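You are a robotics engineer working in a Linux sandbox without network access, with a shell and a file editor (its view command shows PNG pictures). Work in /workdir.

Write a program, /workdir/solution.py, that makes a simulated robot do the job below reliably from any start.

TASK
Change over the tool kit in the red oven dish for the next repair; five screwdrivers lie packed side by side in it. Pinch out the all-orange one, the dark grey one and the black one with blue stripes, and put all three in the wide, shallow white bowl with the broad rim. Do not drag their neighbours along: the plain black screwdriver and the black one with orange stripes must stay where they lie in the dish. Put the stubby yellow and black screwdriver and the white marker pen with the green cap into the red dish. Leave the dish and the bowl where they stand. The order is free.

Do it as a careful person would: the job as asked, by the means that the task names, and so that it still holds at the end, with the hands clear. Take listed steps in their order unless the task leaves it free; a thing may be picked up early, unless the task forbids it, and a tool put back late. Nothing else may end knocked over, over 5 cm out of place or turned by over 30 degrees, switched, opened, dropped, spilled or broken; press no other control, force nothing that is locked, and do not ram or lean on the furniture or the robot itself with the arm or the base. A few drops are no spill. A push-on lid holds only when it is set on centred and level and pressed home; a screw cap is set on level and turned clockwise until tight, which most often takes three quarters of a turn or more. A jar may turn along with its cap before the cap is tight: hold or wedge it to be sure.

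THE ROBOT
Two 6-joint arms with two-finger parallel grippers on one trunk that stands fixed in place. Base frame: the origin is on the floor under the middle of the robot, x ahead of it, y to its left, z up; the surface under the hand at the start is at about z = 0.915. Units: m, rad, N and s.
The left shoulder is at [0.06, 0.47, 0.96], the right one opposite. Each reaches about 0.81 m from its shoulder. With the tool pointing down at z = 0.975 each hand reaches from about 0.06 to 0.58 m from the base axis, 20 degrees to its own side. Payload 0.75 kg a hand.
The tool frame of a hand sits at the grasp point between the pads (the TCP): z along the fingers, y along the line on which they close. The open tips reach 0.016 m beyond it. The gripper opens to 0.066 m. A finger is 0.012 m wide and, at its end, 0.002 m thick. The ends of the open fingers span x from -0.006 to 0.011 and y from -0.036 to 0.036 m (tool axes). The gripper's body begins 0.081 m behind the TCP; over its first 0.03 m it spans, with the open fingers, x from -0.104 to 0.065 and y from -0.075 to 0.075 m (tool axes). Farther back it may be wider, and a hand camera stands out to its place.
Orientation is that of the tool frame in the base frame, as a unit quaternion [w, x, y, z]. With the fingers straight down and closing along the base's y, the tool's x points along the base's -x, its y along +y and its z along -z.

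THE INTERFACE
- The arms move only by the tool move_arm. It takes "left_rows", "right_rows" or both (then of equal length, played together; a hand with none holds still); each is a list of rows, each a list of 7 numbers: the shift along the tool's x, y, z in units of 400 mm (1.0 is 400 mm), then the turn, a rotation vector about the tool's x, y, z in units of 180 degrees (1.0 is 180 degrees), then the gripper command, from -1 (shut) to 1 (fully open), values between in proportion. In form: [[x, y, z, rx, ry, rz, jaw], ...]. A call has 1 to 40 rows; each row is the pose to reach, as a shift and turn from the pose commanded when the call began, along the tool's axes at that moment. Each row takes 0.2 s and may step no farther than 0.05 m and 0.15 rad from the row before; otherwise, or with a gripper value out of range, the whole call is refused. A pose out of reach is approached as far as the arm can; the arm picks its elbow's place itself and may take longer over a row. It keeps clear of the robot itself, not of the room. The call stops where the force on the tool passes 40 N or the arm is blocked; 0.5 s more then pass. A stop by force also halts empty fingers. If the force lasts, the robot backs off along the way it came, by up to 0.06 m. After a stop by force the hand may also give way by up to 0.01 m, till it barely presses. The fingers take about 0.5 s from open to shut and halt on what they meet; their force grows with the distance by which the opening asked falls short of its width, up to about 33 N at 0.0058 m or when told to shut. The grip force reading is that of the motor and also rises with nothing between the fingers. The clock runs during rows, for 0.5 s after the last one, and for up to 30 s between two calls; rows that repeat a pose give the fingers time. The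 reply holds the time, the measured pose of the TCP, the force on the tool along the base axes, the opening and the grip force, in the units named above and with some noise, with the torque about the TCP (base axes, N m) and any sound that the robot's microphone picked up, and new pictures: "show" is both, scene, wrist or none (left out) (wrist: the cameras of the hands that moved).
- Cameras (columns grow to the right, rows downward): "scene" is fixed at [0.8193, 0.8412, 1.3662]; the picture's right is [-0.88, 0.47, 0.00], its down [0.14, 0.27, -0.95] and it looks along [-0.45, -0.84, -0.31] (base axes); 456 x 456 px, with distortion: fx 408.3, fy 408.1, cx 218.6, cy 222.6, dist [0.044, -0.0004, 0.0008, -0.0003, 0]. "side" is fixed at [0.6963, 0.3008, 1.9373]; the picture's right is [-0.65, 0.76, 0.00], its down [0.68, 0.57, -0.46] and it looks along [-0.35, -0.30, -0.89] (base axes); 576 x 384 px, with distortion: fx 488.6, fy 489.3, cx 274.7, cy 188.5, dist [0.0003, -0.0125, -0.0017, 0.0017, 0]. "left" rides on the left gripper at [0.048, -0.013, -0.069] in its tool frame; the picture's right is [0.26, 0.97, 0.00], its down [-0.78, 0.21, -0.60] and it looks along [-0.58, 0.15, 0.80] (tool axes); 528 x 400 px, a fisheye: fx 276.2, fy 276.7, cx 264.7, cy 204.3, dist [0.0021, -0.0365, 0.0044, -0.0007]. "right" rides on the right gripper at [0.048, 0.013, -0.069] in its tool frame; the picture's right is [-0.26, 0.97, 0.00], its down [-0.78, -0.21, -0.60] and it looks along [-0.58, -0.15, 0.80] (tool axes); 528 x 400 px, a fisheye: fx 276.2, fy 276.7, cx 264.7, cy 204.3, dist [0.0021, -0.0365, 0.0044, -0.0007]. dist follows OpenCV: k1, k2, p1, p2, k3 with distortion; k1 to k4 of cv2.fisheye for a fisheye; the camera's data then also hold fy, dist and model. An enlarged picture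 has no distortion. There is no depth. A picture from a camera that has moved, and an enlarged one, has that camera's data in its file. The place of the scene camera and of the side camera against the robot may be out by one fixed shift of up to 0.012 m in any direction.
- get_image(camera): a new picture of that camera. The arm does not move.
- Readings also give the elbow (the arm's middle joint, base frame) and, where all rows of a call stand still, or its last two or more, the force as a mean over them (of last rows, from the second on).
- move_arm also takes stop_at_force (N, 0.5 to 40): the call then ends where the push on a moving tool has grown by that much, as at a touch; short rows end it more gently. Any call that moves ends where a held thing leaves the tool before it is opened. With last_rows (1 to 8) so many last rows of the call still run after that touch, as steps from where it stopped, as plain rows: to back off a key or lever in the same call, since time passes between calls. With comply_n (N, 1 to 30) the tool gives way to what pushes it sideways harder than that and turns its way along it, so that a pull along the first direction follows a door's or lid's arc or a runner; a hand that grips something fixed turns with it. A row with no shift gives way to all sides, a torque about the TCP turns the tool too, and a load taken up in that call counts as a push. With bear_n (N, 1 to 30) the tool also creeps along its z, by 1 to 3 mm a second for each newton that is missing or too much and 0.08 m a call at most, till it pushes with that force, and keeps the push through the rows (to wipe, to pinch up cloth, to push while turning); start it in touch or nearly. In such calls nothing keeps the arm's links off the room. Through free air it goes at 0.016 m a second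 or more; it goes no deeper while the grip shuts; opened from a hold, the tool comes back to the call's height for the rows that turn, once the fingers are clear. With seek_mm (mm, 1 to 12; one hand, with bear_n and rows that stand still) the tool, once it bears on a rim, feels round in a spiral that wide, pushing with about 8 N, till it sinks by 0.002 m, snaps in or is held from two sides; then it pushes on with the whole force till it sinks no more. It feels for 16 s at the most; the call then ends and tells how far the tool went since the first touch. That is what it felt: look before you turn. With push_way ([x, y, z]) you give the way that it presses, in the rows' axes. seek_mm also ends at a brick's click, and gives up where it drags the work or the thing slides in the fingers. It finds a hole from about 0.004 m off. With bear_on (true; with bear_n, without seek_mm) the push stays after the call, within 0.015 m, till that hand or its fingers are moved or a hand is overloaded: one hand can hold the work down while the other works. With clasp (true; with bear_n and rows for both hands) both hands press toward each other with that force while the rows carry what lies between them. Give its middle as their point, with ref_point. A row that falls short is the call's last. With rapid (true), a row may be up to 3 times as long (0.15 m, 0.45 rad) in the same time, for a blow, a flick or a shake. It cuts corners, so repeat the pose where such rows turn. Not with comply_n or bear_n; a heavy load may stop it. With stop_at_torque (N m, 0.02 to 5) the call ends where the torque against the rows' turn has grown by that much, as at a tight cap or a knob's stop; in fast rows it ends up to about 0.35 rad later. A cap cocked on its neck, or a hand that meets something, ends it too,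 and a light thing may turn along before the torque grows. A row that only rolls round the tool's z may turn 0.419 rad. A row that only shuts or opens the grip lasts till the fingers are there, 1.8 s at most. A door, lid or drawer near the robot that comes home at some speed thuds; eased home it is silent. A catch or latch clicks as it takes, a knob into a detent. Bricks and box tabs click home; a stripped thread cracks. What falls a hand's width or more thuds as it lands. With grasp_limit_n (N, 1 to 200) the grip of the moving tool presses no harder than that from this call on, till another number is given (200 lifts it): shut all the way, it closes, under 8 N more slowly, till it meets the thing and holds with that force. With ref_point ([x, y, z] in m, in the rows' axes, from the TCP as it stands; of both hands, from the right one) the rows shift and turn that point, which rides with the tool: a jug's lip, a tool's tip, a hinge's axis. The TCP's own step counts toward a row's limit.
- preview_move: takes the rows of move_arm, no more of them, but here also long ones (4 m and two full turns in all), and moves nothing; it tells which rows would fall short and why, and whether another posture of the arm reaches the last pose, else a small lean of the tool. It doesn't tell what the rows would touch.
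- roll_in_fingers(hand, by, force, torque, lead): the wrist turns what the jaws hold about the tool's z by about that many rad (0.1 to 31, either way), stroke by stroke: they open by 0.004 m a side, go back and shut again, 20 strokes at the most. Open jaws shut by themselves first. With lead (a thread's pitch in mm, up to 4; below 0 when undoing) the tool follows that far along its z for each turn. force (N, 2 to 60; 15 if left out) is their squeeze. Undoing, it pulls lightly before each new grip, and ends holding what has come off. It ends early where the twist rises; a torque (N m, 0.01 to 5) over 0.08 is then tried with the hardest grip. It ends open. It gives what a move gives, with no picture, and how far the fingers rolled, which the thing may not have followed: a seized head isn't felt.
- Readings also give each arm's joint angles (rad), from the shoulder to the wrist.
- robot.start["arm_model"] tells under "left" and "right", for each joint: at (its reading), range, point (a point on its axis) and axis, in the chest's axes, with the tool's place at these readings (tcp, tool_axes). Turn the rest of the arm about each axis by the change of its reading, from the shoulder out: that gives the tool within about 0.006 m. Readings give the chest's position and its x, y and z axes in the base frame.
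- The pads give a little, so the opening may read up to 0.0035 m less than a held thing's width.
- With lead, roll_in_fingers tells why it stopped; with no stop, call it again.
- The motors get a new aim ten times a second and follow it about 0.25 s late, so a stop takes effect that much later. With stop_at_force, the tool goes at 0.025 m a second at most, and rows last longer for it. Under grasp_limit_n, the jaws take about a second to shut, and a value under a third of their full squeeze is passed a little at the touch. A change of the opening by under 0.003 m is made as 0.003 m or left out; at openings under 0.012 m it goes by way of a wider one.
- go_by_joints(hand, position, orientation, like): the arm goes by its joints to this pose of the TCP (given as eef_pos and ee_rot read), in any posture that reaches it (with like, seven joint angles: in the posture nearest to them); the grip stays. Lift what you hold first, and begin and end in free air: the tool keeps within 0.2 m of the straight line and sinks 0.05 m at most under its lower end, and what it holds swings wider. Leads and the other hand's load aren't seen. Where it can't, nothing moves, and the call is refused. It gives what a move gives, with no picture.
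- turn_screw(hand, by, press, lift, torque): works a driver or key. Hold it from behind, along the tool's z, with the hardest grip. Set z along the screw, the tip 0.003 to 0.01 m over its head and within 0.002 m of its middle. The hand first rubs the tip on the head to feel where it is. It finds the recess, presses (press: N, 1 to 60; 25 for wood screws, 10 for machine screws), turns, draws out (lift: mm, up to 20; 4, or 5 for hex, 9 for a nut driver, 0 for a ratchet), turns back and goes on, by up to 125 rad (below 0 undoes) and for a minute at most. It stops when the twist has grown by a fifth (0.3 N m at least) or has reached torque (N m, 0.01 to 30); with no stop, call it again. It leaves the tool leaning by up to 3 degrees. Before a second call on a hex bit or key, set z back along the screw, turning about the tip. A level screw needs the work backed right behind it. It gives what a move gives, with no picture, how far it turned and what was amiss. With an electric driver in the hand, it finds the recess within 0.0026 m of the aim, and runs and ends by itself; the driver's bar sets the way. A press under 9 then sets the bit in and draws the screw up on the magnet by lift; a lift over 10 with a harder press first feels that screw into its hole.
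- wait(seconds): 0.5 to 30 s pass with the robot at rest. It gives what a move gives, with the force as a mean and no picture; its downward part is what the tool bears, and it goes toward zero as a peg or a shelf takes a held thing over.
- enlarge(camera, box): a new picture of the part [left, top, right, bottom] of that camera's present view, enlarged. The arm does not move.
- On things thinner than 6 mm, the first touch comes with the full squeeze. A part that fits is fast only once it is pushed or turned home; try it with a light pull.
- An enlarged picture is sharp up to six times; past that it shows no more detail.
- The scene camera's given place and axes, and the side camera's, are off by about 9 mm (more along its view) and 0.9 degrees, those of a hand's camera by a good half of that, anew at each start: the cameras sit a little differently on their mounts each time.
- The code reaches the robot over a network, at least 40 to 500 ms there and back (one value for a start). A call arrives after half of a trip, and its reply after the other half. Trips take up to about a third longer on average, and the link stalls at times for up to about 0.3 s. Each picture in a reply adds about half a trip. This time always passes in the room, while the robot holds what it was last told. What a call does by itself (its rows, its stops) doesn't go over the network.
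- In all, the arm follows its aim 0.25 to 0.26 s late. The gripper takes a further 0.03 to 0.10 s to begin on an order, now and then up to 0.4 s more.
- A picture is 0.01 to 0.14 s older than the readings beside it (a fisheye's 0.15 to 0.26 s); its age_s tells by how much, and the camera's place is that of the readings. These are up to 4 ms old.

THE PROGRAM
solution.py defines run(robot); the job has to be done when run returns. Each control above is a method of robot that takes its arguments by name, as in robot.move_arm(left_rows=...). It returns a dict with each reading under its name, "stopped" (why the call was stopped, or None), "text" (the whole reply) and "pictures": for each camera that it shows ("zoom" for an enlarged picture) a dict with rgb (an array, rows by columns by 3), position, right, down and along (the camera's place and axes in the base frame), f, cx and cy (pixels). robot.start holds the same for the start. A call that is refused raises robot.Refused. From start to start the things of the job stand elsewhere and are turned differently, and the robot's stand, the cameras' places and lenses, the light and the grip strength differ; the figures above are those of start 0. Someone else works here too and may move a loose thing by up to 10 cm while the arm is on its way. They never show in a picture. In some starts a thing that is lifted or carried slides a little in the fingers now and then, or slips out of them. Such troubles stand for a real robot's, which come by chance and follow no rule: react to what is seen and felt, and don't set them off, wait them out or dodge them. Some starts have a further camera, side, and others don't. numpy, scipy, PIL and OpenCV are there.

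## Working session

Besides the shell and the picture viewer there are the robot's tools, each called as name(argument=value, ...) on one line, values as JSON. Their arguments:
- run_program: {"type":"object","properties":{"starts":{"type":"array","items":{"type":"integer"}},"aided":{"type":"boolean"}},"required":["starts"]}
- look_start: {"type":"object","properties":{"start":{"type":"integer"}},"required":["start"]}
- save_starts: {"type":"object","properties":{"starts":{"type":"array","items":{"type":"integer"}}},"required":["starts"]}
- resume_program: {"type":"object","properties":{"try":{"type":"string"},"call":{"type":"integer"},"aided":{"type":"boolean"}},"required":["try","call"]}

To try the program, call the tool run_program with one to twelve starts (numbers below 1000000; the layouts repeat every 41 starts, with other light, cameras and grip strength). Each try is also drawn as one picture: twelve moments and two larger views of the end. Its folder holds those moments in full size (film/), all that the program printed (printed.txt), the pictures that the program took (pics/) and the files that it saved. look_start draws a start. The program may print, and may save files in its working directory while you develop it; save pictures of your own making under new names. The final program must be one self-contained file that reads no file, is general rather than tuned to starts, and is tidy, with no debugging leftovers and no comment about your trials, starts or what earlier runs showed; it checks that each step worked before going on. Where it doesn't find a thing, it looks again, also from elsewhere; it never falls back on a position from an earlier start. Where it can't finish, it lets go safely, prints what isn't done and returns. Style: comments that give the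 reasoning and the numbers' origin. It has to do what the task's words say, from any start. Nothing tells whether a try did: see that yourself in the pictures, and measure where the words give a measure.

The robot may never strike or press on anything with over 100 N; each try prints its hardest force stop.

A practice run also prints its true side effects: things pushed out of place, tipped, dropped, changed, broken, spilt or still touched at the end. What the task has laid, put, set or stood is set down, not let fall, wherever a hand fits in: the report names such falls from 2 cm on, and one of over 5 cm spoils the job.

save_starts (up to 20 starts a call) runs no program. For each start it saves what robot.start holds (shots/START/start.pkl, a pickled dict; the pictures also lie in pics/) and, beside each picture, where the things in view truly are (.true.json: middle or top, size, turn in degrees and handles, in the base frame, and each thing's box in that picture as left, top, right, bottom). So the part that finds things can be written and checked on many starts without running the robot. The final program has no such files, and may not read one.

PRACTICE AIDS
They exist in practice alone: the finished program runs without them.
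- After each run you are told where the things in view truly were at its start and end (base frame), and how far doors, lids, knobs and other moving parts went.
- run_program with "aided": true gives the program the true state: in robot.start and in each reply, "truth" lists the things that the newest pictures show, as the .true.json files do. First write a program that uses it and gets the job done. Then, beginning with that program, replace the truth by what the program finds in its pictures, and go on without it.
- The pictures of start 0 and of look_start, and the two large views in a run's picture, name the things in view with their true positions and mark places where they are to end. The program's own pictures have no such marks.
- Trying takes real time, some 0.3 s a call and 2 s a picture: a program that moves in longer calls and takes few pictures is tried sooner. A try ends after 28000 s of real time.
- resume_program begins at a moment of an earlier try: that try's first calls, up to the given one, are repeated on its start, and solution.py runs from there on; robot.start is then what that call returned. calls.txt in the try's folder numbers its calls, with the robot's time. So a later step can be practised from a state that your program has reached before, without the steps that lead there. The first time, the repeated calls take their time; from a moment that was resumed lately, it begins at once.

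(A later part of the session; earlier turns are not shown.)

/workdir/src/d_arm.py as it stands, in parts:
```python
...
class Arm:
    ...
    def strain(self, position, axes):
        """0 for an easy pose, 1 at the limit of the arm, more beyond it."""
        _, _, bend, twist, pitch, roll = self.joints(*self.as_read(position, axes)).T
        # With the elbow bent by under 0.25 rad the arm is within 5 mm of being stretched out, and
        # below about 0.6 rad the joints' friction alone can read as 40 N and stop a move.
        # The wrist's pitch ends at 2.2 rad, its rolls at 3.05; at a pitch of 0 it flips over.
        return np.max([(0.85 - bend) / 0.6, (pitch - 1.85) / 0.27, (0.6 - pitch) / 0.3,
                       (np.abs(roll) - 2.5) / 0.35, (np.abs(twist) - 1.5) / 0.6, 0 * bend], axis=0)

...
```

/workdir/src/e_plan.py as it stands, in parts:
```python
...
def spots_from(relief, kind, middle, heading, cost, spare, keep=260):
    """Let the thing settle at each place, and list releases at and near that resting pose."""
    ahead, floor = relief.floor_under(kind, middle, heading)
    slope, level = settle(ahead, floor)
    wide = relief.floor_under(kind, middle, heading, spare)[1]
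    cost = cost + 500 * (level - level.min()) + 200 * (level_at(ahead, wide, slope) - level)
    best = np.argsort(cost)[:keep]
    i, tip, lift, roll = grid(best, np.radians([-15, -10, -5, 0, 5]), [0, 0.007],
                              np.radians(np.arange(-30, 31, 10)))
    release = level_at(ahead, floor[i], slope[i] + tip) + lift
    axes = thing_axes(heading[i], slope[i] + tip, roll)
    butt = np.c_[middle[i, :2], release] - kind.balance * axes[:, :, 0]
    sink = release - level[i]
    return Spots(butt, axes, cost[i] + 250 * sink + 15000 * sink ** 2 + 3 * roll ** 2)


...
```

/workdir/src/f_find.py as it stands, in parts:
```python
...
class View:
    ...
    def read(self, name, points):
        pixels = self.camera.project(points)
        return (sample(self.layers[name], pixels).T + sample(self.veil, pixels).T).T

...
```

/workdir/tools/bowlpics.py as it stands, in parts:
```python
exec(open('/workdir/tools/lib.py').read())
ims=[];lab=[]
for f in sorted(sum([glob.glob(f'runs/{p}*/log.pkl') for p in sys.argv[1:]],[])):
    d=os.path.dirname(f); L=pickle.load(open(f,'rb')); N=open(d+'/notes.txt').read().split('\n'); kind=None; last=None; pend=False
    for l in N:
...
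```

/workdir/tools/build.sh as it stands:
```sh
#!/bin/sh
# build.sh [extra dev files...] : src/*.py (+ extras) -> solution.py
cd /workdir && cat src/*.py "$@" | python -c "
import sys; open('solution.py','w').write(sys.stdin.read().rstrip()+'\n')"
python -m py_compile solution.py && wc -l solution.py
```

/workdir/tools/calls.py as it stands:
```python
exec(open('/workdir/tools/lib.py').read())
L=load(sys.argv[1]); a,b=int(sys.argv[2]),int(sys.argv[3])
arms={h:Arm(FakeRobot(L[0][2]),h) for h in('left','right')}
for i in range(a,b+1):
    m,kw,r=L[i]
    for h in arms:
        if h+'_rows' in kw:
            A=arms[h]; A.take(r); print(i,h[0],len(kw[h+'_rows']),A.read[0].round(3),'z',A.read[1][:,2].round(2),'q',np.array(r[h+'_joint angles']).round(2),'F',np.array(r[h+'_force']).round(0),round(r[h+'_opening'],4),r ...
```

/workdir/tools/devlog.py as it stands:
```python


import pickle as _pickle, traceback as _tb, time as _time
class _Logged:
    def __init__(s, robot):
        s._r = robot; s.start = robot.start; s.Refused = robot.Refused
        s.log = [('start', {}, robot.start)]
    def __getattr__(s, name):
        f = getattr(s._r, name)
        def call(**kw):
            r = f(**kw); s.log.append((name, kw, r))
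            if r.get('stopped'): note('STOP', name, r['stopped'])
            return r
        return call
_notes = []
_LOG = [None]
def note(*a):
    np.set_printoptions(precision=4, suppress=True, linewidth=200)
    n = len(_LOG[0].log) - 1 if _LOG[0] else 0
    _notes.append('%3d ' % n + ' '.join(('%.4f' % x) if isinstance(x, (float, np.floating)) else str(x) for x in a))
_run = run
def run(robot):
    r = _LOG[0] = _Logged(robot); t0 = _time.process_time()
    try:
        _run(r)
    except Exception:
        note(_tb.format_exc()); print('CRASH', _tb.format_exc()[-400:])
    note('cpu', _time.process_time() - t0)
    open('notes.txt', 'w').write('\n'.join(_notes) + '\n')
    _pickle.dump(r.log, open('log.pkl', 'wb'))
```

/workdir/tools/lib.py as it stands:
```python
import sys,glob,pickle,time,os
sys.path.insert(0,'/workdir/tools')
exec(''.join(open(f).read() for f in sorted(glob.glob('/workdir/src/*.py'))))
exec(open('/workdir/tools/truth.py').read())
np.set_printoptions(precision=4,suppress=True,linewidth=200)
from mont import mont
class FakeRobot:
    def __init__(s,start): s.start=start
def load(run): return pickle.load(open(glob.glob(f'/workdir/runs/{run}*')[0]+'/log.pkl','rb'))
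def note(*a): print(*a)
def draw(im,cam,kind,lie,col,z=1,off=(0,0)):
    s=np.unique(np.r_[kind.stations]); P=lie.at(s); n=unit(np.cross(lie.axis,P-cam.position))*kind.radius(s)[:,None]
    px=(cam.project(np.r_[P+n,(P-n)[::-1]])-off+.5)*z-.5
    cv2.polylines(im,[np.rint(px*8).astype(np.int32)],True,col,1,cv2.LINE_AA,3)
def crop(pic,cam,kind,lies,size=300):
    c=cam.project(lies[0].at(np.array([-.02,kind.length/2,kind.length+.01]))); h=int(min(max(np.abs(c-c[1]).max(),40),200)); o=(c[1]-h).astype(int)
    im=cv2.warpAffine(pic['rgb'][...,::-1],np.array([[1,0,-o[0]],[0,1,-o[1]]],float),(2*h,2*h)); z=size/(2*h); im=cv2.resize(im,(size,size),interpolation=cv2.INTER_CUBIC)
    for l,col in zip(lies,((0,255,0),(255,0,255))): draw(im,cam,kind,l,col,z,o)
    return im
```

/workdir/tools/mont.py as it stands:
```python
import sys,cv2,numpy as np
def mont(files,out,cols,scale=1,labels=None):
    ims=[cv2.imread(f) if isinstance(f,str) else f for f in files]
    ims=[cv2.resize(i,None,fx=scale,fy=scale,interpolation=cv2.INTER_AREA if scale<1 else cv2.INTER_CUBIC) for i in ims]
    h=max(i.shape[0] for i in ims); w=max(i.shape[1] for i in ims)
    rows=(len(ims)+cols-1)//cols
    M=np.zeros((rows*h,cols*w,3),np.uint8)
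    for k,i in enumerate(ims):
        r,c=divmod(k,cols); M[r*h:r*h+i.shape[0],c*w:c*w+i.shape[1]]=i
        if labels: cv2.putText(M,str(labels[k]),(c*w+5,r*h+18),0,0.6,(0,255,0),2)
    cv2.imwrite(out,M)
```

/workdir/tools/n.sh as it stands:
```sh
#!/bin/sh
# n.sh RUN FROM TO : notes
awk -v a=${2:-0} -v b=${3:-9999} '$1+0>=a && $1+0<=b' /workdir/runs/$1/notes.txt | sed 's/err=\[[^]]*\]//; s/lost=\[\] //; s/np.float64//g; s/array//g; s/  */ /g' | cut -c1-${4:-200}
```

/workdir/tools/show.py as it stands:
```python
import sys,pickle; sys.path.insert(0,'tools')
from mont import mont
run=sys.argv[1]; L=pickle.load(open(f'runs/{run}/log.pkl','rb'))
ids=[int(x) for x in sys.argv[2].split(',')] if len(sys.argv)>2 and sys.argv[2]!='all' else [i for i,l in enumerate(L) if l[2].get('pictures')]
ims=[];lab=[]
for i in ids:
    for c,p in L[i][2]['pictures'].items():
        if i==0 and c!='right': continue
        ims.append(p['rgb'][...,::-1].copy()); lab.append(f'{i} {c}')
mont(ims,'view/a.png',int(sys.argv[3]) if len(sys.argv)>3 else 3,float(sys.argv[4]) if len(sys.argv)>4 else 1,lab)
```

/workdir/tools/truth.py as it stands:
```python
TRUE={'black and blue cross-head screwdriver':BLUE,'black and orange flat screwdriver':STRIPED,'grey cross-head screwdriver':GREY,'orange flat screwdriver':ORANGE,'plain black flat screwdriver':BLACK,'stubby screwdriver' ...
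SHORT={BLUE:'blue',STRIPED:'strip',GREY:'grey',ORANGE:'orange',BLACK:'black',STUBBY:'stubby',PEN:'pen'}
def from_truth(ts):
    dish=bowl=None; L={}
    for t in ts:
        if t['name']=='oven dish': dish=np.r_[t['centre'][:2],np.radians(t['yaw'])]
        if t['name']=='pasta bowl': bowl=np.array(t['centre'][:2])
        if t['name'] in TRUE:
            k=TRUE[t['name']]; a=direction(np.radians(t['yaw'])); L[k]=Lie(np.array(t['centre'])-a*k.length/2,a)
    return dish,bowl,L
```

View /workdir/view/a.png

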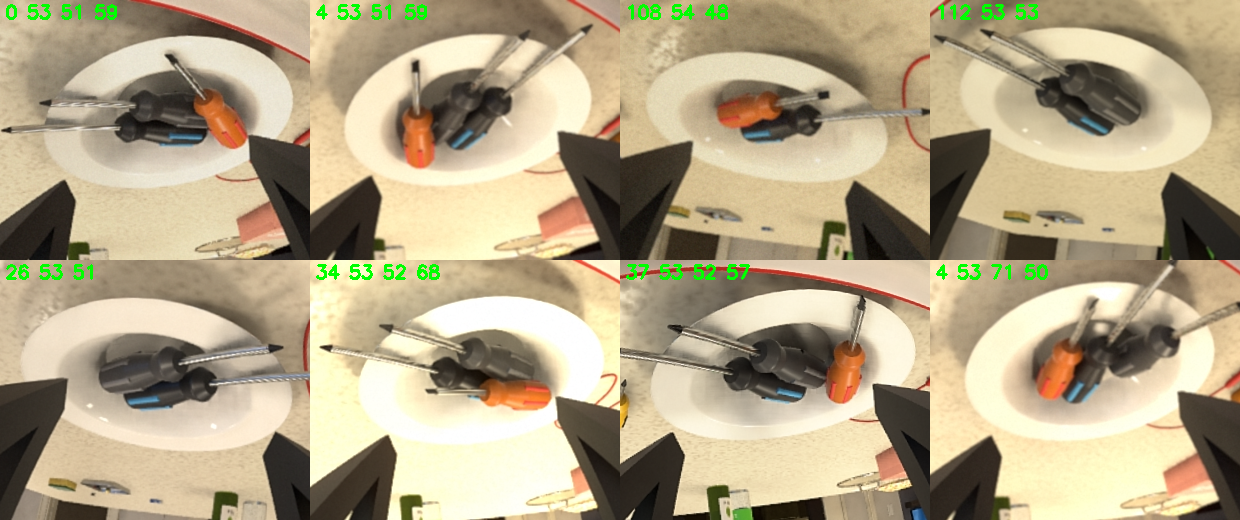

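```bash
cd /workdir && sed -i 's/cost = cost + 500 \* (level - level.min())/cost = cost + 1000 * (level - level.min())/' src/e_plan.py && sed -i 's/(np.abs(roll) - 2.5) \/ 0.35/(np.abs(roll) - 2.6) \/ 0.33/' src/d_arm.py && python tools/plan_test.py 0 26 37 | grep -v -e stubby -e pen | cut -c1-190; tools/build.sh tools/truth.py tools/watch.py tools/devlog.py
```

```text
0 blue   r g 1.7 st 0.122 ax [-0.94 -0.34] op 0.025 lean 23 b 1.04| r 10.4 lean 35 b 0.60 head -109 slope 0 com [-0.006 -0.016  0.962] mid 0.050 sink 0.014 t 1.9
0 grey   r g 0.4 st 0.117 ax [-0.94 -0.34] op 0.025 lean 20 b 1.16| r 9.7 lean 33 b 0.59 head -99 slope 4 com [-0.03   0.005  0.956] mid 0.039 sink 0.000 t 1.9
0 orange r g 4.8 st 0.108 ax [-0.91 -0.42] op 0.025 lean 24 b 1.37| r 18.0 lean 39 b 0.56 head -120 slope -1 com [ 0.029 -0.031  0.965] mid 0.050 sink 0.015 t 2.4
26 blue   l g 6.7 st 0.121 ax [-0.97 -0.26] op 0.017 lean 33 b 0.64| r 21.6 lean 35 b 0.44 head 110 slope -4 com [-0.015  0.013  0.97 ] mid 0.051 sink 0.022 t 2.2
26 grey   l g 3.6 st 0.117 ax [-0.97 -0.26] op 0.025 lean 19 b 0.63| r 20.7 lean 34 b 0.51 head 100 slope -2 com [-0.039 -0.007  0.968] mid 0.047 sink 0.009 t 2.4
26 orange l g 4.1 st 0.108 ax [-0.94 -0.34] op 0.025 lean 20 b 0.55| r 30.3 lean 41 b 0.45 head 110 slope -8 com [0.015 0.018 0.975] mid 0.036 sink 0.023 t 2.9
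37 blue   r g 1.7 st 0.122 ax [-0.94 -0.34] op 0.025 lean 23 b 0.94| r 16.6 lean 35 b 0.43 head -120 slope 0 com [-0.017 -0.01   0.962] mid 0.051 sink 0.014 t 1.7
37 grey   r g 0.4 st 0.117 ax [-0.94 -0.34] op 0.025 lean 20 b 1.08| r 18.5 lean 37 b 0.63 head -109 slope -2 com [-0.038  0.013  0.968] mid 0.047 sink 0.009 t 2.1
37 orange r g 6.3 st 0.114 ax [-0.91 -0.42] op 0.025 lean 24 b 1.33| r 19.2 lean 40 b 0.51 head -130 slope -3 com [ 0.015 -0.029  0.966] mid 0.042 sink 0.020 t 2.4
1694 solution.py
```

run_program(starts=[26,108,112,37,4,30], aided=true)

```text
start 26: the program ran to its end; ended at 327 s after 140 calls; force stops 0; side effects: none; picture: runs/016_start26/film.png
truly, at the start (base frame, m): grey cross-head screwdriver middle [0.382, 0.08, 0.936], turned -90.0 degrees; pasta bowl middle [0.685, 0.071, 0.937], turned 4.0 degrees; black and blue cross-head screwdriver middle [0.45, 0.07, 0.937], turned -90.0 degrees; orange flat screwdriver middle [0.347, 0.085, 0.935], turned -90.0 degrees; stubby screwdriver middle [0.615, -0.138, 0.931], turned 144.0 degrees; oven dish middle [0.38, 0.07, 0.945], turned -90.0 degrees; marker pen middle [0.393, 0.405, 0.924], turned 165.0 degrees; plain black flat screwdriver middle [0.312, 0.08, 0.936], turned -90.0 degrees; black and orange flat screwdriver middle [0.416, 0.072, 0.935], turned -90.0 degrees; multimeter dial middle [0.579, 0.37, 0.95], turned to -60.0 degrees (shut -60.0, open 60.0); red probe middle [0.589, 0.295, 0.921], turned -180.0 degrees; beach towel middle [0.393, -0.698, 0.878], its own corners [[0.208, -0.113, 0.871], [0.209, -1.04, 0.552], [0.548, -1.206, 0.836], [0.865, -0.353, 0.918]], 70% lying open; multimeter middle [0.6, 0.37, 0.93], turned -90.0 degrees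; black probe middle [0.589, 0.445, 0.921], turned 180.0 degrees
truly, at the end (base frame, m): grey cross-head screwdriver middle [0.69, 0.019, 0.953], turned -53.0 degrees; pasta bowl middle [0.685, 0.071, 0.937], turned 5.0 degrees; black and blue cross-head screwdriver middle [0.72, 0.03, 0.954], turned -53.0 degrees; orange flat screwdriver middle [0.736, 0.069, 0.951], turned -48.0 degrees; stubby screwdriver middle [0.366, 0.018, 0.935], turned -149.0 degrees; oven dish middle [0.38, 0.07, 0.945], turned -90.0 degrees; marker pen middle [0.369, 0.117, 0.93], turned 105.0 degrees; multimeter dial middle [0.579, 0.37, 0.95], turned to -60.0 degrees (shut -60.0, open 60.0); plain black flat screwdriver middle [0.297, 0.079, 0.934], turned -90.0 degrees; multimeter middle [0.6, 0.37, 0.93], turned -90.0 degrees; black probe middle [0.589, 0.445, 0.921], turned 180.0 degrees; black and orange flat screwdriver middle [0.419, 0.073, 0.933], turned -84.0 degrees; beach towel middle [0.393, -0.698, 0.878], its own corners [[0.208, -0.113, 0.871], [0.209, -1.04, 0.552], [0.548, -1.206, 0.836], [0.865, -0.353, 0.918]], 70% lying open; red probe middle [0.589, 0.295, 0.921], turned -180.0 degrees
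truly, parts that move: multimeter dial turns from -60 (shut) to 60 (open) degrees: -60 at the start, -60 to -60 on the way, -60 at the end

start 108: the program ran to its end; ended at 305 s after 151 calls; force stops 0; side effects: none; picture: runs/016_start108/film.png
truly, at the start (base frame, m): grey cross-head screwdriver middle [0.382, 0.08, 0.936], turned -90.0 degrees; pasta bowl middle [0.685, 0.071, 0.937], turned 4.0 degrees; black and blue cross-head screwdriver middle [0.45, 0.07, 0.937], turned -90.0 degrees; orange flat screwdriver middle [0.347, 0.085, 0.935], turned -90.0 degrees; stubby screwdriver middle [0.615, -0.138, 0.931], turned 144.0 degrees; oven dish middle [0.38, 0.07, 0.945], turned -90.0 degrees; marker pen middle [0.393, 0.405, 0.924], turned 165.0 degrees; plain black flat screwdriver middle [0.312, 0.08, 0.936], turned -90.0 degrees; black and orange flat screwdriver middle [0.416, 0.072, 0.935], turned -90.0 degrees; beach towel middle [0.393, -0.698, 0.878], its own corners [[0.208, -0.113, 0.871], [0.209, -1.04, 0.552], [0.548, -1.206, 0.836], [0.865, -0.353, 0.918]], 70% lying open; multimeter dial middle [0.579, 0.37, 0.95], turned to -60.0 degrees (shut -60.0, open 60.0); red probe middle [0.589, 0.295, 0.921], turned -180.0 degrees; multimeter middle [0.6, 0.37, 0.93], turned -90.0 degrees
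truly, at the end (base frame, m): grey cross-head screwdriver middle [0.719, 0.097, 0.952], turned 7.0 degrees; pasta bowl middle [0.679, 0.076, 0.937], turned 2.0 degrees; black and blue cross-head screwdriver middle [0.623, 0.066, 0.954], turned 176.0 degrees; orange flat screwdriver middle [0.649, 0.107, 0.957], turned -164.0 degrees; stubby screwdriver middle [0.33, 0.02, 0.937], turned -180.0 degrees; oven dish middle [0.38, 0.07, 0.945], turned -90.0 degrees; marker pen middle [0.358, 0.117, 0.93], turned 90.0 degrees; multimeter dial middle [0.579, 0.37, 0.95], turned to -60.0 degrees (shut -60.0, open 60.0); plain black flat screwdriver middle [0.297, 0.081, 0.934], turned -93.0 degrees; multimeter middle [0.6, 0.37, 0.93], turned -90.0 degrees; black probe middle [0.589, 0.445, 0.921], turned 180.0 degrees; black and orange flat screwdriver middle [0.412, 0.07, 0.933], turned -90.0 degrees; red probe middle [0.589, 0.295, 0.921], turned -180.0 degrees; beach towel middle [0.393, -0.698, 0.878], its own corners [[0.208, -0.113, 0.871], [0.209, -1.04, 0.552], [0.548, -1.206, 0.836], [0.865, -0.353, 0.918]], 70% lying open
truly, parts that move: multimeter dial turns from -60 (shut) to 60 (open) degrees: -60 at the start, -60 to -60 on the way, -60 at the end

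start 112: the program ran to its end; ended at 295 s after 137 calls; force stops 0; side effects: none; picture: runs/016_start112/film.png
truly, at the start (base frame, m): grey cross-head screwdriver middle [0.382, 0.08, 0.936], turned -90.0 degrees; pasta bowl middle [0.653, 0.051, 0.937], turned 93.0 degrees; black and blue cross-head screwdriver middle [0.45, 0.07, 0.937], turned -90.0 degrees; orange flat screwdriver middle [0.347, 0.085, 0.935], turned -90.0 degrees; stubby screwdriver middle [0.576, -0.163, 0.931], turned -8.0 degrees; oven dish middle [0.38, 0.07, 0.945], turned -90.0 degrees; marker pen middle [0.288, 0.35, 0.924], turned 41.0 degrees; plain black flat screwdriver middle [0.312, 0.08, 0.936], turned -90.0 degrees; black and orange flat screwdriver middle [0.416, 0.072, 0.935], turned -90.0 degrees; multimeter dial middle [0.579, 0.37, 0.95], turned to -60.0 degrees (shut -60.0, open 60.0); red probe middle [0.589, 0.295, 0.921], turned -180.0 degrees; multimeter middle [0.6, 0.37, 0.93], turned -90.0 degrees
truly, at the end (base frame, m): grey cross-head screwdriver middle [0.602, 0.069, 0.952], turned -170.0 degrees; pasta bowl middle [0.65, 0.051, 0.937], turned 92.0 degrees; black and blue cross-head screwdriver middle [0.6, 0.037, 0.954], turned -171.0 degrees; orange flat screwdriver middle [0.632, 0.101, 0.959], turned 174.0 degrees; stubby screwdriver middle [0.376, 0.025, 0.937], turned 12.0 degrees; oven dish middle [0.38, 0.07, 0.945], turned -90.0 degrees; marker pen middle [0.352, 0.123, 0.93], turned -90.0 degrees; multimeter dial middle [0.579, 0.37, 0.95], turned to -60.0 degrees (shut -60.0, open 60.0); plain black flat screwdriver middle [0.302, 0.08, 0.934], turned -90.0 degrees; multimeter middle [0.6, 0.37, 0.93], turned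 -90.0 degrees; black probe middle [0.589, 0.445, 0.921], turned 180.0 degrees; black and orange flat screwdriver middle [0.408, 0.072, 0.933], turned -90.0 degrees; beach towel middle [0.393, -0.698, 0.878], its own corners [[0.208, -0.113, 0.871], [0.209, -1.04, 0.552], [0.547, -1.206, 0.836], [0.865, -0.353, 0.918]], 70% lying open; red probe middle [0.589, 0.295, 0.921], turned -180.0 degrees
truly, parts that move: multimeter dial turns from -60 (shut) to 60 (open) degrees: -60 at the start, -60 to -60 on the way, -60 at the end

start 37: the program ran to its end; ended at 244 s after 127 calls; force stops 0; side effects: none; picture: runs/016_start37/film.png
truly, at the start (base frame, m): grey cross-head screwdriver middle [0.482, -0.12, 0.936], turned -90.0 degrees; pasta bowl middle [0.72, -0.13, 0.937], turned -90.0 degrees; black and blue cross-head screwdriver middle [0.55, -0.13, 0.937], turned -90.0 degrees; orange flat screwdriver middle [0.447, -0.115, 0.935], turned -90.0 degrees; stubby screwdriver middle [0.772, -0.293, 0.931], turned 155.0 degrees; oven dish middle [0.48, -0.13, 0.945], turned -90.0 degrees; marker pen middle [0.412, 0.203, 0.924], turned 147.0 degrees; plain black flat screwdriver middle [0.412, -0.12, 0.936], turned -90.0 degrees; black and orange flat screwdriver middle [0.516, -0.128, 0.935], turned -90.0 degrees
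truly, at the end (base frame, m): grey cross-head screwdriver middle [0.674, -0.16, 0.953], turned -116.0 degrees; pasta bowl middle [0.72, -0.132, 0.937], turned -92.0 degrees; black and blue cross-head screwdriver middle [0.7, -0.178, 0.953], turned -117.0 degrees; orange flat screwdriver middle [0.731, -0.183, 0.95], turned -120.0 degrees; stubby screwdriver middle [0.46, -0.192, 0.935], turned 119.0 degrees; oven dish middle [0.483, -0.129, 0.945], turned -90.0 degrees; marker pen middle [0.456, -0.081, 0.93], turned -89.0 degrees; plain black flat screwdriver middle [0.407, -0.119, 0.934], turned -90.0 degrees; long cross-head screwdriver middle [0.628, 0.513, 0.928], turned -87.0 degrees
truly, parts that move: centre right drawer slides from 0 (shut) to 420 (open) mm: 0 at the start, 0 to 0 on the way, 0 at the end; multimeter dial turns from -60 (shut) to 60 (open) degrees: -60 at the start, -60 to -60 on the way, -60 at the end; centre left drawer slides from 0 (shut) to 420 (open) mm: 0 at the start, 0 to 0 on the way, 0 at the end

start 4: the program ran to its end; ended at 284 s after 129 calls; force stops 0; side effects: none; picture: runs/016_start4/film.png
truly, at the start (base frame, m): grey cross-head screwdriver middle [0.382, -0.07, 0.936], turned -90.0 degrees; pasta bowl middle [0.649, -0.069, 0.937], turned 179.0 degrees; black and blue cross-head screwdriver middle [0.45, -0.08, 0.937], turned -90.0 degrees; orange flat screwdriver middle [0.347, -0.065, 0.935], turned -90.0 degrees; stubby screwdriver middle [0.644, -0.27, 0.931], turned -101.0 degrees; oven dish middle [0.38, -0.08, 0.945], turned -90.0 degrees; marker pen middle [0.412, 0.139, 0.924], turned 11.0 degrees; plain black flat screwdriver middle [0.312, -0.07, 0.936], turned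 -90.0 degrees; black and orange flat screwdriver middle [0.416, -0.078, 0.935], turned -90.0 degrees; long cross-head screwdriver middle [0.528, 0.563, 0.928], turned -87.0 degrees; probe thermometer middle [0.575, 0.555, 0.923], turned -90.0 degrees; black probe middle [0.589, 0.295, 0.921], turned 180.0 degrees; multimeter dial middle [0.579, 0.22, 0.95], turned to -60.0 degrees (shut -60.0, open 60.0); multimeter middle [0.6, 0.22, 0.93], turned -90.0 degrees
truly, at the end (base frame, m): grey cross-head screwdriver middle [0.605, -0.099, 0.952], turned -172.0 degrees; pasta bowl middle [0.645, -0.067, 0.937], turned -175.0 degrees; black and blue cross-head screwdriver middle [0.594, -0.069, 0.953], turned -173.0 degrees; orange flat screwdriver middle [0.604, -0.035, 0.95], turned -177.0 degrees; stubby screwdriver middle [0.342, -0.122, 0.937], turned -177.0 degrees; oven dish middle [0.38, -0.08, 0.945], turned -90.0 degrees; marker pen middle [0.358, -0.027, 0.93], turned 90.0 degrees; long cross-head screwdriver middle [0.528, 0.563, 0.928], turned -87.0 degrees; multimeter dial middle [0.579, 0.22, 0.95], turned to -60.0 degrees (shut -60.0, open 60.0); probe thermometer middle [0.575, 0.555, 0.923], turned -90.0 degrees; black probe middle [0.589, 0.295, 0.921], turned 180.0 degrees; multimeter middle [0.6, 0.22, 0.93], turned -90.0 degrees
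truly, parts that move: multimeter dial turns from -60 (shut) to 60 (open) degrees: -60 at the start, -60 to -60 on the way, -60 at the end; centre right drawer slides from 0 (shut) to 420 (open) mm: 0 at the start, 0 to 0 on the way, 0 at the end

start 30: the program ran to its end; ended at 299 s after 128 calls; force stops 0; side effects: none; picture: runs/016_start30/film.png
truly, at the start (base frame, m): grey cross-head screwdriver middle [0.382, 0.08, 0.936], turned -90.0 degrees; pasta bowl middle [0.653, 0.051, 0.937], turned 93.0 degrees; black and blue cross-head screwdriver middle [0.45, 0.07, 0.937], turned -90.0 degrees; orange flat screwdriver middle [0.347, 0.085, 0.935], turned -90.0 degrees; stubby screwdriver middle [0.576, -0.163, 0.931], turned -8.0 degrees; oven dish middle [0.38, 0.07, 0.945], turned -90.0 degrees; marker pen middle [0.288, 0.35, 0.924], turned 41.0 degrees; plain black flat screwdriver middle [0.312, 0.08, 0.936], turned -90.0 degrees; black and orange flat screwdriver middle [0.416, 0.072, 0.935], turned -90.0 degrees; beach towel middle [0.393, -0.698, 0.878], its own corners [[0.208, -0.113, 0.871], [0.209, -1.04, 0.552], [0.548, -1.206, 0.836], [0.865, -0.353, 0.918]], 70% lying open; multimeter dial middle [0.579, 0.37, 0.95], turned to -60.0 degrees (shut -60.0, open 60.0); red probe middle [0.589, 0.295, 0.921], turned -180.0 degrees; multimeter middle [0.6, 0.37, 0.93], turned -90.0 degrees
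truly, at the end (base frame, m): grey cross-head screwdriver middle [0.6, 0.075, 0.953], turned -175.0 degrees; pasta bowl middle [0.649, 0.05, 0.937], turned 90.0 degrees; black and blue cross-head screwdriver middle [0.594, 0.044, 0.954], turned -177.0 degrees; orange flat screwdriver middle [0.639, 0.069, 0.97], turned -160.0 degrees; stubby screwdriver middle [0.335, 0.028, 0.935], turned 88.0 degrees; oven dish middle [0.38, 0.07, 0.945], turned -90.0 degrees; marker pen middle [0.356, 0.119, 0.93], turned 105.0 degrees; multimeter dial middle [0.579, 0.37, 0.95], turned to -60.0 degrees (shut -60.0, open 60.0); plain black flat screwdriver middle [0.303, 0.08, 0.934], turned -91.0 degrees; multimeter middle [0.6, 0.37, 0.93], turned -90.0 degrees; black probe middle [0.589, 0.445, 0.921], turned 180.0 degrees; black and orange flat screwdriver middle [0.407, 0.073, 0.933], turned -90.0 degrees; beach towel middle [0.393, -0.698, 0.878], its own corners [[0.208, -0.113, 0.871], [0.209, -1.04, 0.552], [0.548, -1.206, 0.836], [0.865, -0.353, 0.918]], 70% lying open; red probe middle [0.589, 0.295, 0.921], turned -180.0 degrees; centre left drawer middle [0.437, 0.332, 0.752], slid to 0.0 (shut 0.0, open 0.42)
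truly, parts that move: multimeter dial turns from -60 (shut) to 60 (open) degrees: -60 at the start, -60 to -60 on the way, -60 at the end; centre left drawer slides from 0 (shut) to 420 (open) mm: 0 at the start, 0 to 0 on the way, 0 at the end; centre right drawer slides from 0 (shut) to 420 (open) mm: 0 at the start, 0 to 0 on the way, 0 at the end
```

```bash
cd /workdir && cat > tools/rep.py <<'EOF'
# compact report on aided logs: moves of vessels/neighbours between looks, setbacks, misses
exec(open('/workdir/tools/lib.py').read())
import re
for f in sorted(sum([glob.glob(f'runs/{p}*/log.pkl') for p in sys.argv[1:]],[])):
    d=os.path.dirname(f); L=pickle.load(open(f,'rb')); N=open(d+'/notes.txt').read().split('\n'); T={}; ev=[]
    for i,(m,kw,r) in enumerate(L):
        for t in r.get('truth') or []:
            n=t['name']; c=np.r_[t['centre'],t['yaw']] if 'yaw' in t and 'centre' in t else None
            lim={'oven dish':.002,'pasta bowl':.002,'plain black flat screwdriver':.012,'black and orange flat screwdriver':.012}.get(n)
            if lim and n in T and np.linalg.norm((c-T[n])[:3])>lim: ev.append((i,'%s%s'%(n.split()[-1][:4] if lim<.01 else SHORT[TRUE[n]],np.rint((c-T[n])*[1e3,1e3,1e3,1]).astype(int))))
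            T[n]=c
    for l in N:
        if not l.strip() or not l.split()[0].isdigit(): continue
        i=int(l.split()[0]); v=[np.array(x.split(),float) for x in re.findall(r'\[([-\d. ]*)\]',l)]
        if 'SETBACK' in l or 'STOP' in l or 'Traceback' in l: ev.append((i,l[4:60].replace('SETBACK the ','!')))
        elif '== plan' in l: ev.append((i,'<'+l.split()[3]+' '+l.split()[4][0]+('%.0f'%float(l.split()[5]))+'>'))
        elif ' at ' in l and np.abs(v[0]).max()>4.5: ev.append((i,l.split()[2][0]+str(np.rint(v[0]).astype(int))))
        elif 'inhand' in l and (abs(float(l.split()[3]))>8 or abs(v[0][0])>6): ev.append((i,'inhand %s %s'%(l.split()[3][:5],v[0])))
        elif 'HELD' in l and ' look ' in l and np.abs(v[-1]).max()>7: ev.append((i,'HELD%s'%v[-1].astype(int)))
    print(d[5:],len(L),'looks',sum(' look ' in l for l in N),re.sub(r'\[ +','[',re.sub(' +',' ',' '.join(e if e[0]=='<' else f'{i}:{e}' for i,e in sorted(ev,key=lambda e:e[0])))))
EOF
python tools/rep.py 016
```

```text
016_start108 152 looks 36 <blue l15> 14:inhand -36.0 [-40.1 0. 61.1] <grey l18> 30:!left hand did not get to its place <grey l27> 42:!left hand did not get to its place <grey l16> 66:bowl[-5 5 -1 -1] <orange l16> <stubby r11> <pen l1> 137:HELD[4 -1 10] 141:r[1 1 8]
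016_start112 138 looks 32 <blue l15> 10:g[1 0 7] 15:HELD[8 4 -9] <grey l8> 26:!dark grey screwdriver is not seen where it w <grey l7> 45:bowl[-3 0 0 -1] <orange l5> 50:!all-orange screwdriver is not seen where it <orange l4> <stubby r1> 86:STOP move_arm stopped in row 4 (right hand): the held th 86:!stubby screwdriver slipped out <stubby r1> <pen l1>
016_start26 141 looks 31 <blue l11> 4:!black screwdriver with blue stripes is not s <blue l27> 16:g[0 -2 8] 17:strip[12 2 0 3] <grey l22> <orange l25> <stubby r7> 85:g[2 0 5] 88:STOP move_arm stopped in row 3 (right hand): the held th 88:!stubby screwdriver slipped out <stubby r7> 100:g[0 -1 5] 105:HELD[-2 2 10] <pen l1>
016_start30 129 looks 30 <blue l10> 19:bowl[-3 0 0 -1] <grey l9> 25:!dark grey screwdriver is not seen where it w <grey l9> <orange l8> 54:!all-orange screwdriver is not seen where it <orange l9> <stubby r1> <pen l1>
016_start37 128 looks 28 <blue r13> <grey r16> 33:g[0 1 5] 34:dish[3 1 0 0] <orange r6> <stubby r67> 70:!stubby screwdriver has moved <stubby r71> 80:g[0 4 7] <pen l6> 97:!marker pen is not seen where it was <pen l4>
016_start4 130 looks 28 <blue r7> 15:inhand -8.59 [-5.5 0. 19.5] 19:bowl[-2 1 3 -358] 20:bowl[0 1 -3 2] <grey r5> 42:bowl[-2 0 0 2] <orange r17> 55:g[-1 0 8] <stubby r6> 86:HELD[-1 0 -10] <pen l5>
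```

```bash
cd /workdir && tools/n.sh 016_start108 0 70 210; python tools/calls.py 016_start108 26 31 | cut -c1-150;  python tools/calls.py 016_start108 38 43 | cut -c1-150; python tools/show.py 016_start108 8,14,16,22,28,59,66,88 4 0.7
```

```text
 0 look l z=1.162 lost=['stubby', 'orange', 'grey', 'black', 'pen', 'blue', 'strip'] bowl[0 1]
 0 seek l z=1.162 lost=['stubby', 'orange', 'grey', 'black', 'pen', 'blue', 'strip'] bowl[0 1]
 0 look r z=1.159 lost=['stubby', 'orange', 'grey', 'black', 'pen', 'blue', 'strip'] bowl[0 1]
 0 seek r z=1.159 lost=['stubby', 'orange', 'grey', 'black', 'pen', 'blue', 'strip'] bowl[0 1]
 2 look l z=1.133 lost=['stubby', 'orange', 'grey', 'black', 'pen', 'blue', 'strip'] bowl[ 1 -1]
 2 seek l z=1.133 lost=['stubby', 'pen'] bowl[ 1 -1] blue 0.77[ 3 3 -3] strip 0.74[ 3 2 -2] orange 0.67[ 3 0 -2] grey 0.76[ 3 1 -2] black 0.56[ 5 1 -4]
 2 == plan blue left 15.3915 [-0.97 0. -0.26] [0.116 0. 0.041] [ 0.39 0.3 -0.87] [0.44 1.63]
 4 look l z=1.039 lost=['stubby', 'pen'] bowl[ 1 -1] blue 0.38[ 1 3 -2]
 4 seek l z=1.039 lost=['stubby', 'pen'] bowl[ 1 -1] blue 0.38[ 1 3 -2]
 4 again True 12.9174 [-0.7 0.8 -0. ]
 7 look l z=0.970 lost=['stubby', 'pen'] bowl[ 1 -1] blue 0.32[ 1 2 -3] strip 0.26[ 1 3 -3] grey 0.18[ 4 0 -4]
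 7 again True 7.5922 [-3.4 1.1 0. ]
 9 at grasp [-0.7 0.5 -1.1]
 10 shut 0.0043 0.0052 20.9000
 12 release 20.5906 [0.6055 0.0824 0.9717] [ 0.37 -0.43 -0.83] [0.39 1.13]
 14 look l z=1.111 lost=['stubby', 'pen'] bowl[ 1 -1] HELD[1 0 0] slope -3 tilt 25
 14 inhand 0.6157 -36.0963 [-40.1 0. 61.1]
 14 release 5.2079 [0.6085 0.0839 0.9735] [ 0.55 -0.42 -0.73] [0.78 0.71]
 17 at release [-0.5 0.3 2. ]
 23 look l z=1.060 lost=['stubby', 'pen'] bowl[ 1 -1] blue 0.52[-9 3 9]
 23 seek l z=1.060 lost=['stubby', 'pen'] bowl[ 1 -1] blue 0.80[ 1 0 -1]
 23 == plan grey left 17.7786 [ 0.82 -0. 0.57] [-0.013 0. -0.005] [ 0.07 -0.5 -0.87] [1.64 0.83]
 25 look l z=1.051 lost=['stubby', 'pen'] bowl[ 1 -1] strip 0.57[ 3 0 -3] orange 0.67[3 0 0] grey 0.51[ 3 -1 -2] black 0.89[ 3 -2 -4]
 25 seek l z=1.051 lost=['stubby', 'pen'] bowl[ 1 -1] strip 0.57[ 3 0 -3] orange 0.67[3 0 0] grey 0.51[ 3 -1 -2] black 0.89[ 3 -2 -4]
 25 again True 20.1366 [-8.2 1.8 -0.2]
 28 look l z=0.979 lost=['stubby', 'pen'] bowl[ 1 -1] strip 0.53[ 1 2 -1] orange 0.66[ 1 0 -2] grey 0.57[ 1 0 -4] black 0.73[ 3 -3 -5]
 28 again True 20.6509 [ 0.3 2.2 -1.5]
 30 SETBACK the left hand did not get to its place
 34 look l z=1.148 lost=['stubby', 'pen'] bowl[ 1 -1] strip 0.82[ 2 1 -1] orange 0.75[ 5 1 -1] grey 0.50[ 2 1 -3] black 0.64[ 4 -1 -5]
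 34 seek l z=1.148 lost=['stubby', 'pen'] bowl[ 1 -1] strip 0.82[ 2 1 -1] orange 0.75[ 5 1 -1] grey 0.50[ 2 1 -3] black 0.64[ 4 -1 -5]
 34 == plan grey left 26.6356 [ 0.77 -0. 0.64] [-0.012 0. -0.006] [-0.07 -0.57 -0.82] [1.64 0.95]
 37 look l z=1.044 lost=['stubby', 'pen'] bowl[ 1 -1] strip 0.65[ 3 -1 -3] orange 0.82[ 4 -1 0] grey 0.58[ 4 -2 -4] black 0.85[ 4 -4 -5]
 37 seek l z=1.044 lost=['stubby', 'pen'] bowl[ 1 -1] strip 0.65[ 3 -1 -3] orange 0.82[ 4 -1 0] grey 0.58[ 4 -2 -4] black 0.85[ 4 -4 -5]
 37 again True 20.0734 [-1.2 -1.5 -0.4]
 40 look l z=0.974 lost=['stubby', 'pen'] bowl[ 1 -1] strip 0.43[ 1 0 -3] orange 0.71[ 1 -2 -2] grey 0.63[ 2 -2 -4] black 0.64[ 3 -5 -6]
 40 again True 19.7734 [ 1.6 1.8 -0.1]
 42 SETBACK the left hand did not get to its place
 47 look l z=1.150 lost=['stubby', 'pen'] bowl[1 0] strip 0.83[ 5 2 -2] orange 0.73[ 5 1 -2] grey 0.55[ 3 1 -4] black 0.66[ 3 -1 -6]
 47 seek l z=1.150 lost=['stubby', 'pen'] bowl[1 0] strip 0.83[ 5 2 -2] orange 0.73[ 5 1 -2] grey 0.55[ 3 1 -4] black 0.66[ 3 -1 -6]
 47 == plan grey left 16.4941 [ 0.94 -0. 0.34] [-0.016 0. 0.003] [ 0.01 -0.25 -0.97] [1.47 1.07]
 50 look l z=1.044 lost=['stubby', 'pen'] bowl[1 0] strip 0.65[ 3 0 -4] orange 0.69[ 2 -1 -4] grey 0.53[ 3 -1 -5] black 0.83[ 3 -3 -7]
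 50 seek l z=1.044 lost=['stubby', 'pen'] bowl[1 0] strip 0.65[ 3 0 -4] orange 0.69[ 2 -1 -4] grey 0.53[ 3 -1 -5] black 0.83[ 3 -3 -7]
 50 again True 11.2429 [ 0.3 -0.1 -0.5]
 53 look l z=0.977 lost=['stubby', 'pen'] bowl[1 0] strip 0.54[ 0 1 -5] orange 0.62[ 3 -2 -5] grey 0.56[ 1 -1 -7] black 0.70[ 2 -6 -9]
 53 again True 11.2143 [ 0.3 2.3 -3.2]
 54 at grasp [0.6 0.4 1.8]
 55 shut 0.0289 0.0300 20.4000
 57 release 23.4194 [0.6478 0.1088 0.9701] [ 0.46 -0.4 -0.79] [0.36 1.02]
 61 look l z=1.146 lost=['stubby', 'pen'] bowl[1 0] HELD[ 7 1 -4] slope 2 tilt 6
 61 inhand 0.6444 1.1459 [ 1.8 -0. 1. ]
 61 release 24.4786 [0.6365 0.1087 0.973 ] [ 0.5 -0.39 -0.77] [0.59 0.88]
 64 at release [-0.2 0.2 -2.5]
 70 look l z=1.065 lost=['stubby', 'pen'] bowl[6 6] blue 0.77[4 5 1] grey 0.57[ -6 -16 18]
 70 seek l z=1.065 lost=['stubby', 'pen'] bowl[6 6] blue 0.77[4 5 1] grey 0.71[ 7 4 -1]
 70 == plan orange left 15.5803 [-0.94 0. -0.34] [0.064 0. 0.033] [-0.02 0.4 -0.92] [0.77 1.84]
26 l 3 [0.376 0.146 1.016] z [ 0.16 -0.5  -0.85] q [0.67 0.04 0.   1.77 0.38 0.9  1.96] F [ 1. -0.  6.] 0.0499  []
27 l 3 [0.375 0.148 0.981] z [ 0.16 -0.51 -0.85] q [0.66 0.06 0.   1.87 0.44 0.78 1.87] F [ 0. -2.  6.] 0.0499  []
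28 l 1 [0.375 0.148 0.979] z [ 0.16 -0.51 -0.85] q [0.66 0.06 0.   1.87 0.44 0.78 1.87] F [ 1. -1.  5.] 0.0499  []
29 l 4 [0.38  0.148 0.954] z [ 0.19 -0.52 -0.83] q [0.66 0.09 0.   1.94 0.5  0.66 1.81] F [ 4.  0. 19.] 0.0488  []
30 l 2 [0.38  0.148 0.954] z [ 0.2  -0.52 -0.83] q [0.66 0.09 0.   1.94 0.49 0.65 1.82] F [ 8.  1. 25.] 0.0488  []
31 l 3 [0.372 0.148 0.962] z [ 0.15 -0.48 -0.87] q [0.68 0.09 0.   1.89 0.41 0.76 1.91] F [ 0. -0. -8.] 0.0499  []
38 l 4 [0.374 0.145 1.014] z [-0.09 -0.58 -0.81] q [0.56 0.14 0.   1.68 0.64 1.13 1.93] F [-10.   7.  -2.] 0.0421  []
39 l 3 [0.373 0.147 0.975] z [-0.1  -0.58 -0.81] q [0.56 0.18 0.   1.76 0.68 1.04 1.83] F [2. 0. 6.] 0.0421  []
40 l 1 [0.373 0.147 0.974] z [-0.09 -0.58 -0.81] q [0.56 0.18 0.   1.76 0.68 1.04 1.84] F [1. 2. 5.] 0.0421  []
41 l 4 [0.38  0.144 0.955] z [-0.08 -0.59 -0.81] q [0.56 0.22 0.   1.78 0.71 0.99 1.76] F [-1.  2. 18.] 0.0406  []
42 l 2 [0.38  0.144 0.955] z [-0.08 -0.59 -0.8 ] q [0.56 0.21 0.   1.79 0.71 0.98 1.75] F [ 3. -0. 30.] 0.0406  []
43 l 3 [0.378 0.15  0.964] z [-0.11 -0.55 -0.83] q [0.55 0.22 0.   1.74 0.64 1.06 1.85] F [-3.  2. -7.] 0.0421  []
```

View /workdir/view/a.png

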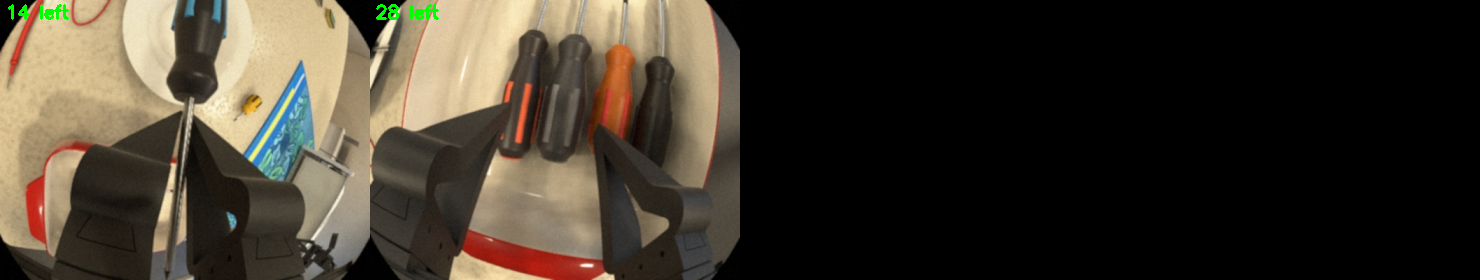

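```bash
cd /workdir && tools/n.sh 016_start112 72 100 180; python tools/calls.py 016_start112 82 86 | cut -c1-330; tools/n.sh 016_start26 74 101 180 | grep -v seek; python tools/calls.py 016_start26 84 88 | cut -c1-330; tools/n.sh 016_start37 62 82 180 | grep -v seek
```

```text
 73 look l z=1.073 lost=['orange', 'grey'] bowl[0 2] blue 0.83[ 6 4 -4]
 73 seek l z=1.073 bowl[0 2] blue 0.83[ 6 4 -4] orange 0.56[ 3 8 -4] grey 0.45[-13 -10 7]
 73 == plan stubby right 0.6084 [ 0.94 -0. 0.34] [-0.016 0. -0. ] [ 0.24 0.07 -0.97] [0.82 1.2 ]
 78 look r z=1.035 bowl[0 2] blue 0.59[-9 -1 -3] stubby 0.98[-1 2 -2]
 78 seek r z=1.035 bowl[0 2] blue 0.59[-9 -1 -3] stubby 0.99[-1 2 -4]
 78 again True 1.2051 [-4.5 3.1 -2.3]
 81 look r z=0.968 bowl[0 2] stubby 0.96[-2 1 -6]
 81 again True 2.1613 [-1.6 1. -1.5]
 83 at grasp [ 0.7 -0.3 0.7]
 84 shut 0.0270 0.0320 23.4000
 86 STOP move_arm stopped in row 4 (right hand): the held thing left the tool; the commanded pose is now the measured one
 86 SETBACK the stubby screwdriver slipped out
 89 look r z=1.128 bowl[0 2] stubby 0.96[ 1 -3 5]
 89 == plan stubby right 0.6287 [ 0.91 -0. 0.42] [-0.015 0. -0.002] [ 0.42 0.04 -0.91] [1.08 0.95]
 92 look r z=1.048 lost=['grey'] bowl[0 1] blue 0.57[-11 1 -5] stubby 0.95[-1 0 2]
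 92 seek r z=1.048 lost=['grey'] bowl[0 1] blue 0.57[-11 1 -5] stubby 0.98[-1 1 -2]
 92 again True 3.0206 [ 5.4 -0.3 -2.4]
 95 look r z=0.969 lost=['grey'] bowl[0 1] stubby 0.89[-1 -1 -4]
 95 again True 6.4415 [-1.2 -1.1 -1.9]
 96 at grasp [-0.4 -0.2 0.7]
 97 shut 0.0308 0.0320 22.9000
 99 release 0.4000 [0.3358 0.0171 0.9432] [ 0.31 0.09 -0.95] [0.92 1.23]
82 r 4 [ 0.545 -0.153  0.936] z [ 0.24 -0.03 -0.97] q [ 0.64  0.73  0.    0.9  -0.17  1.34 -2.47] F [3. 3. 6.] 0.0521  []
83 r 1 [ 0.547 -0.156  0.935] z [ 0.24 -0.03 -0.97] q [ 0.63  0.73  0.    0.9  -0.17  1.34 -2.47] F [-4. -2.  2.] 0.0521  []
84 r 1 [ 0.547 -0.156  0.934] z [ 0.24 -0.03 -0.97] q [ 0.63  0.73  0.    0.9  -0.18  1.34 -2.47] F [-6. -4.  1.] 0.027  []
85 r 3 [ 0.544 -0.16   0.959] z [ 0.22 -0.05 -0.97] q [ 0.63  0.73  0.    0.82 -0.17  1.44 -2.48] F [ 1.  0. -8.] 0.027  []
86 r 4 [ 0.548 -0.157  1.061] z [ 0.41  0.12 -0.91] q [ 0.62  0.53  0.    0.86 -0.14  1.34 -2.5 ] F [13.  9.  8.] 0.0 stopped in row 4 (right hand): the held thing left the tool; the commanded pose is now the measured one ['stopped in row 4 (right hand): the held thing left the tool; the commanded pose is now the measured one']
 76 look r z=1.153 bowl[ 0 -1] strip 0.95[-4 1 -7] black 0.89[ 0 -4 -5] stubby 0.91[-2 5 -4]
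 78 look r z=1.046 bowl[ 0 -1] orange 0.63[-1 4 -2] stubby 0.96[-1 6 -5]
 78 again True 19.3534 [-1.4 -0.9 -2.3]
 81 look r z=0.963 bowl[ 0 -1] stubby 0.89[-1 6 -7]
 81 again True 19.6816 [ 0.2 -0.1 -1.4]
 85 at grasp [ 1.5 -0.5 4.6]
 86 shut 0.0308 0.0320 26.2000
 88 STOP move_arm stopped in row 3 (right hand): the held thing left the tool; the commanded pose is now the measured one
 88 SETBACK the stubby screwdriver slipped out
 91 look r z=1.125 bowl[ 0 -1] stubby 0.99[ 1 -5 5]
 91 == plan stubby right 6.7774 [-0.94 0. -0.34] [0.071 0. 0.032] [ 0.51 0.06 -0.86] [0.7 1.04]
 93 look r z=1.052 bowl[ 0 -1] stubby 0.92[ 1 -1 4]
 93 again True 3.8337 [ 4.1 -0.1 -1.2]
 96 look r z=0.969 bowl[ 0 -1] stubby 0.82[1 1 2]
 96 again True 8.8983 [ 2.1 -0.4 -2.1]
100 at grasp [ 0.4 -1.3 4.8]
101 shut 0.0042 0.0052 25.9000
84 r 3 [ 0.632 -0.153  0.934] z [ 0.66 -0.18 -0.73] q [ 0.68  0.86  0.    0.82 -0.68  1.07 -1.46] F [-1.  3. 10.] 0.0524  []
85 r 1 [ 0.633 -0.152  0.933] z [ 0.67 -0.17 -0.73] q [ 0.68  0.86  0.    0.83 -0.69  1.06 -1.46] F [ 9. 12. 15.] 0.0524  []
86 r 1 [ 0.633 -0.152  0.931] z [ 0.66 -0.17 -0.73] q [ 0.67  0.86  0.    0.83 -0.68  1.06 -1.45] F [ 4.  5. 10.] 0.0308  []
87 r 3 [ 0.626 -0.149  0.95 ] z [ 0.65 -0.17 -0.74] q [ 0.68  0.84  0.    0.78 -0.65  1.12 -1.5 ] F [24. 20. -1.] 0.0308  []
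88 r 4 [ 0.626 -0.154  1.01 ] z [ 0.71 -0.15 -0.69] q [ 0.68  0.74  0.    0.81 -0.68  1.11 -1.49] F [-14. -12.  -5.] 0.0 stopped in row 3 (right hand): the held thing left the tool; the commanded pose is now the measured one ['stopped in row 3 (right hand): the held thing left the tool; the commanded pose is now the measured one
 67 look r z=1.063 lost=['orange'] bowl[-3 -1] blue 0.54[-1 2 2] grey 0.52[ 11 -20 7] stubby 0.87[-3 -1 -3]
 67 == plan stubby right 66.7732 [-0.82 0. -0.57] [0.021 0. 0.023] [ 0.77 0.16 -0.61] [0.33 0.68]
 70 look r z=1.044 lost=['grey'] bowl[-3 -1] blue 0.34[-5 4 3] orange 0.57[ 0 -2 1] stubby 0.98[-6 0 -4]
 70 again True inf [ 0.7 2.1 -0.7]
 70 SETBACK the stubby screwdriver has moved
 70 == plan stubby right 70.9417 [ 0.94 -0. -0.34] [-0.064 0. 0.032] [ 0.62 0.29 -0.73] [0.35 0.89]
 73 look r z=1.041 lost=['grey'] bowl[-3 -1] stubby 0.97[-3 2 -5]
 73 again True 66.8468 [ 1.5 -4. -1.2]
 78 look r z=0.959 lost=['grey'] bowl[-3 -1] stubby 0.75[-3 3 -6]
 78 again True 68.0980 [ 0.9 0.7 -1.5]
 80 at grasp [0.4 3.6 7.4]
 81 shut 0.0030 0.0052 33.2000
```

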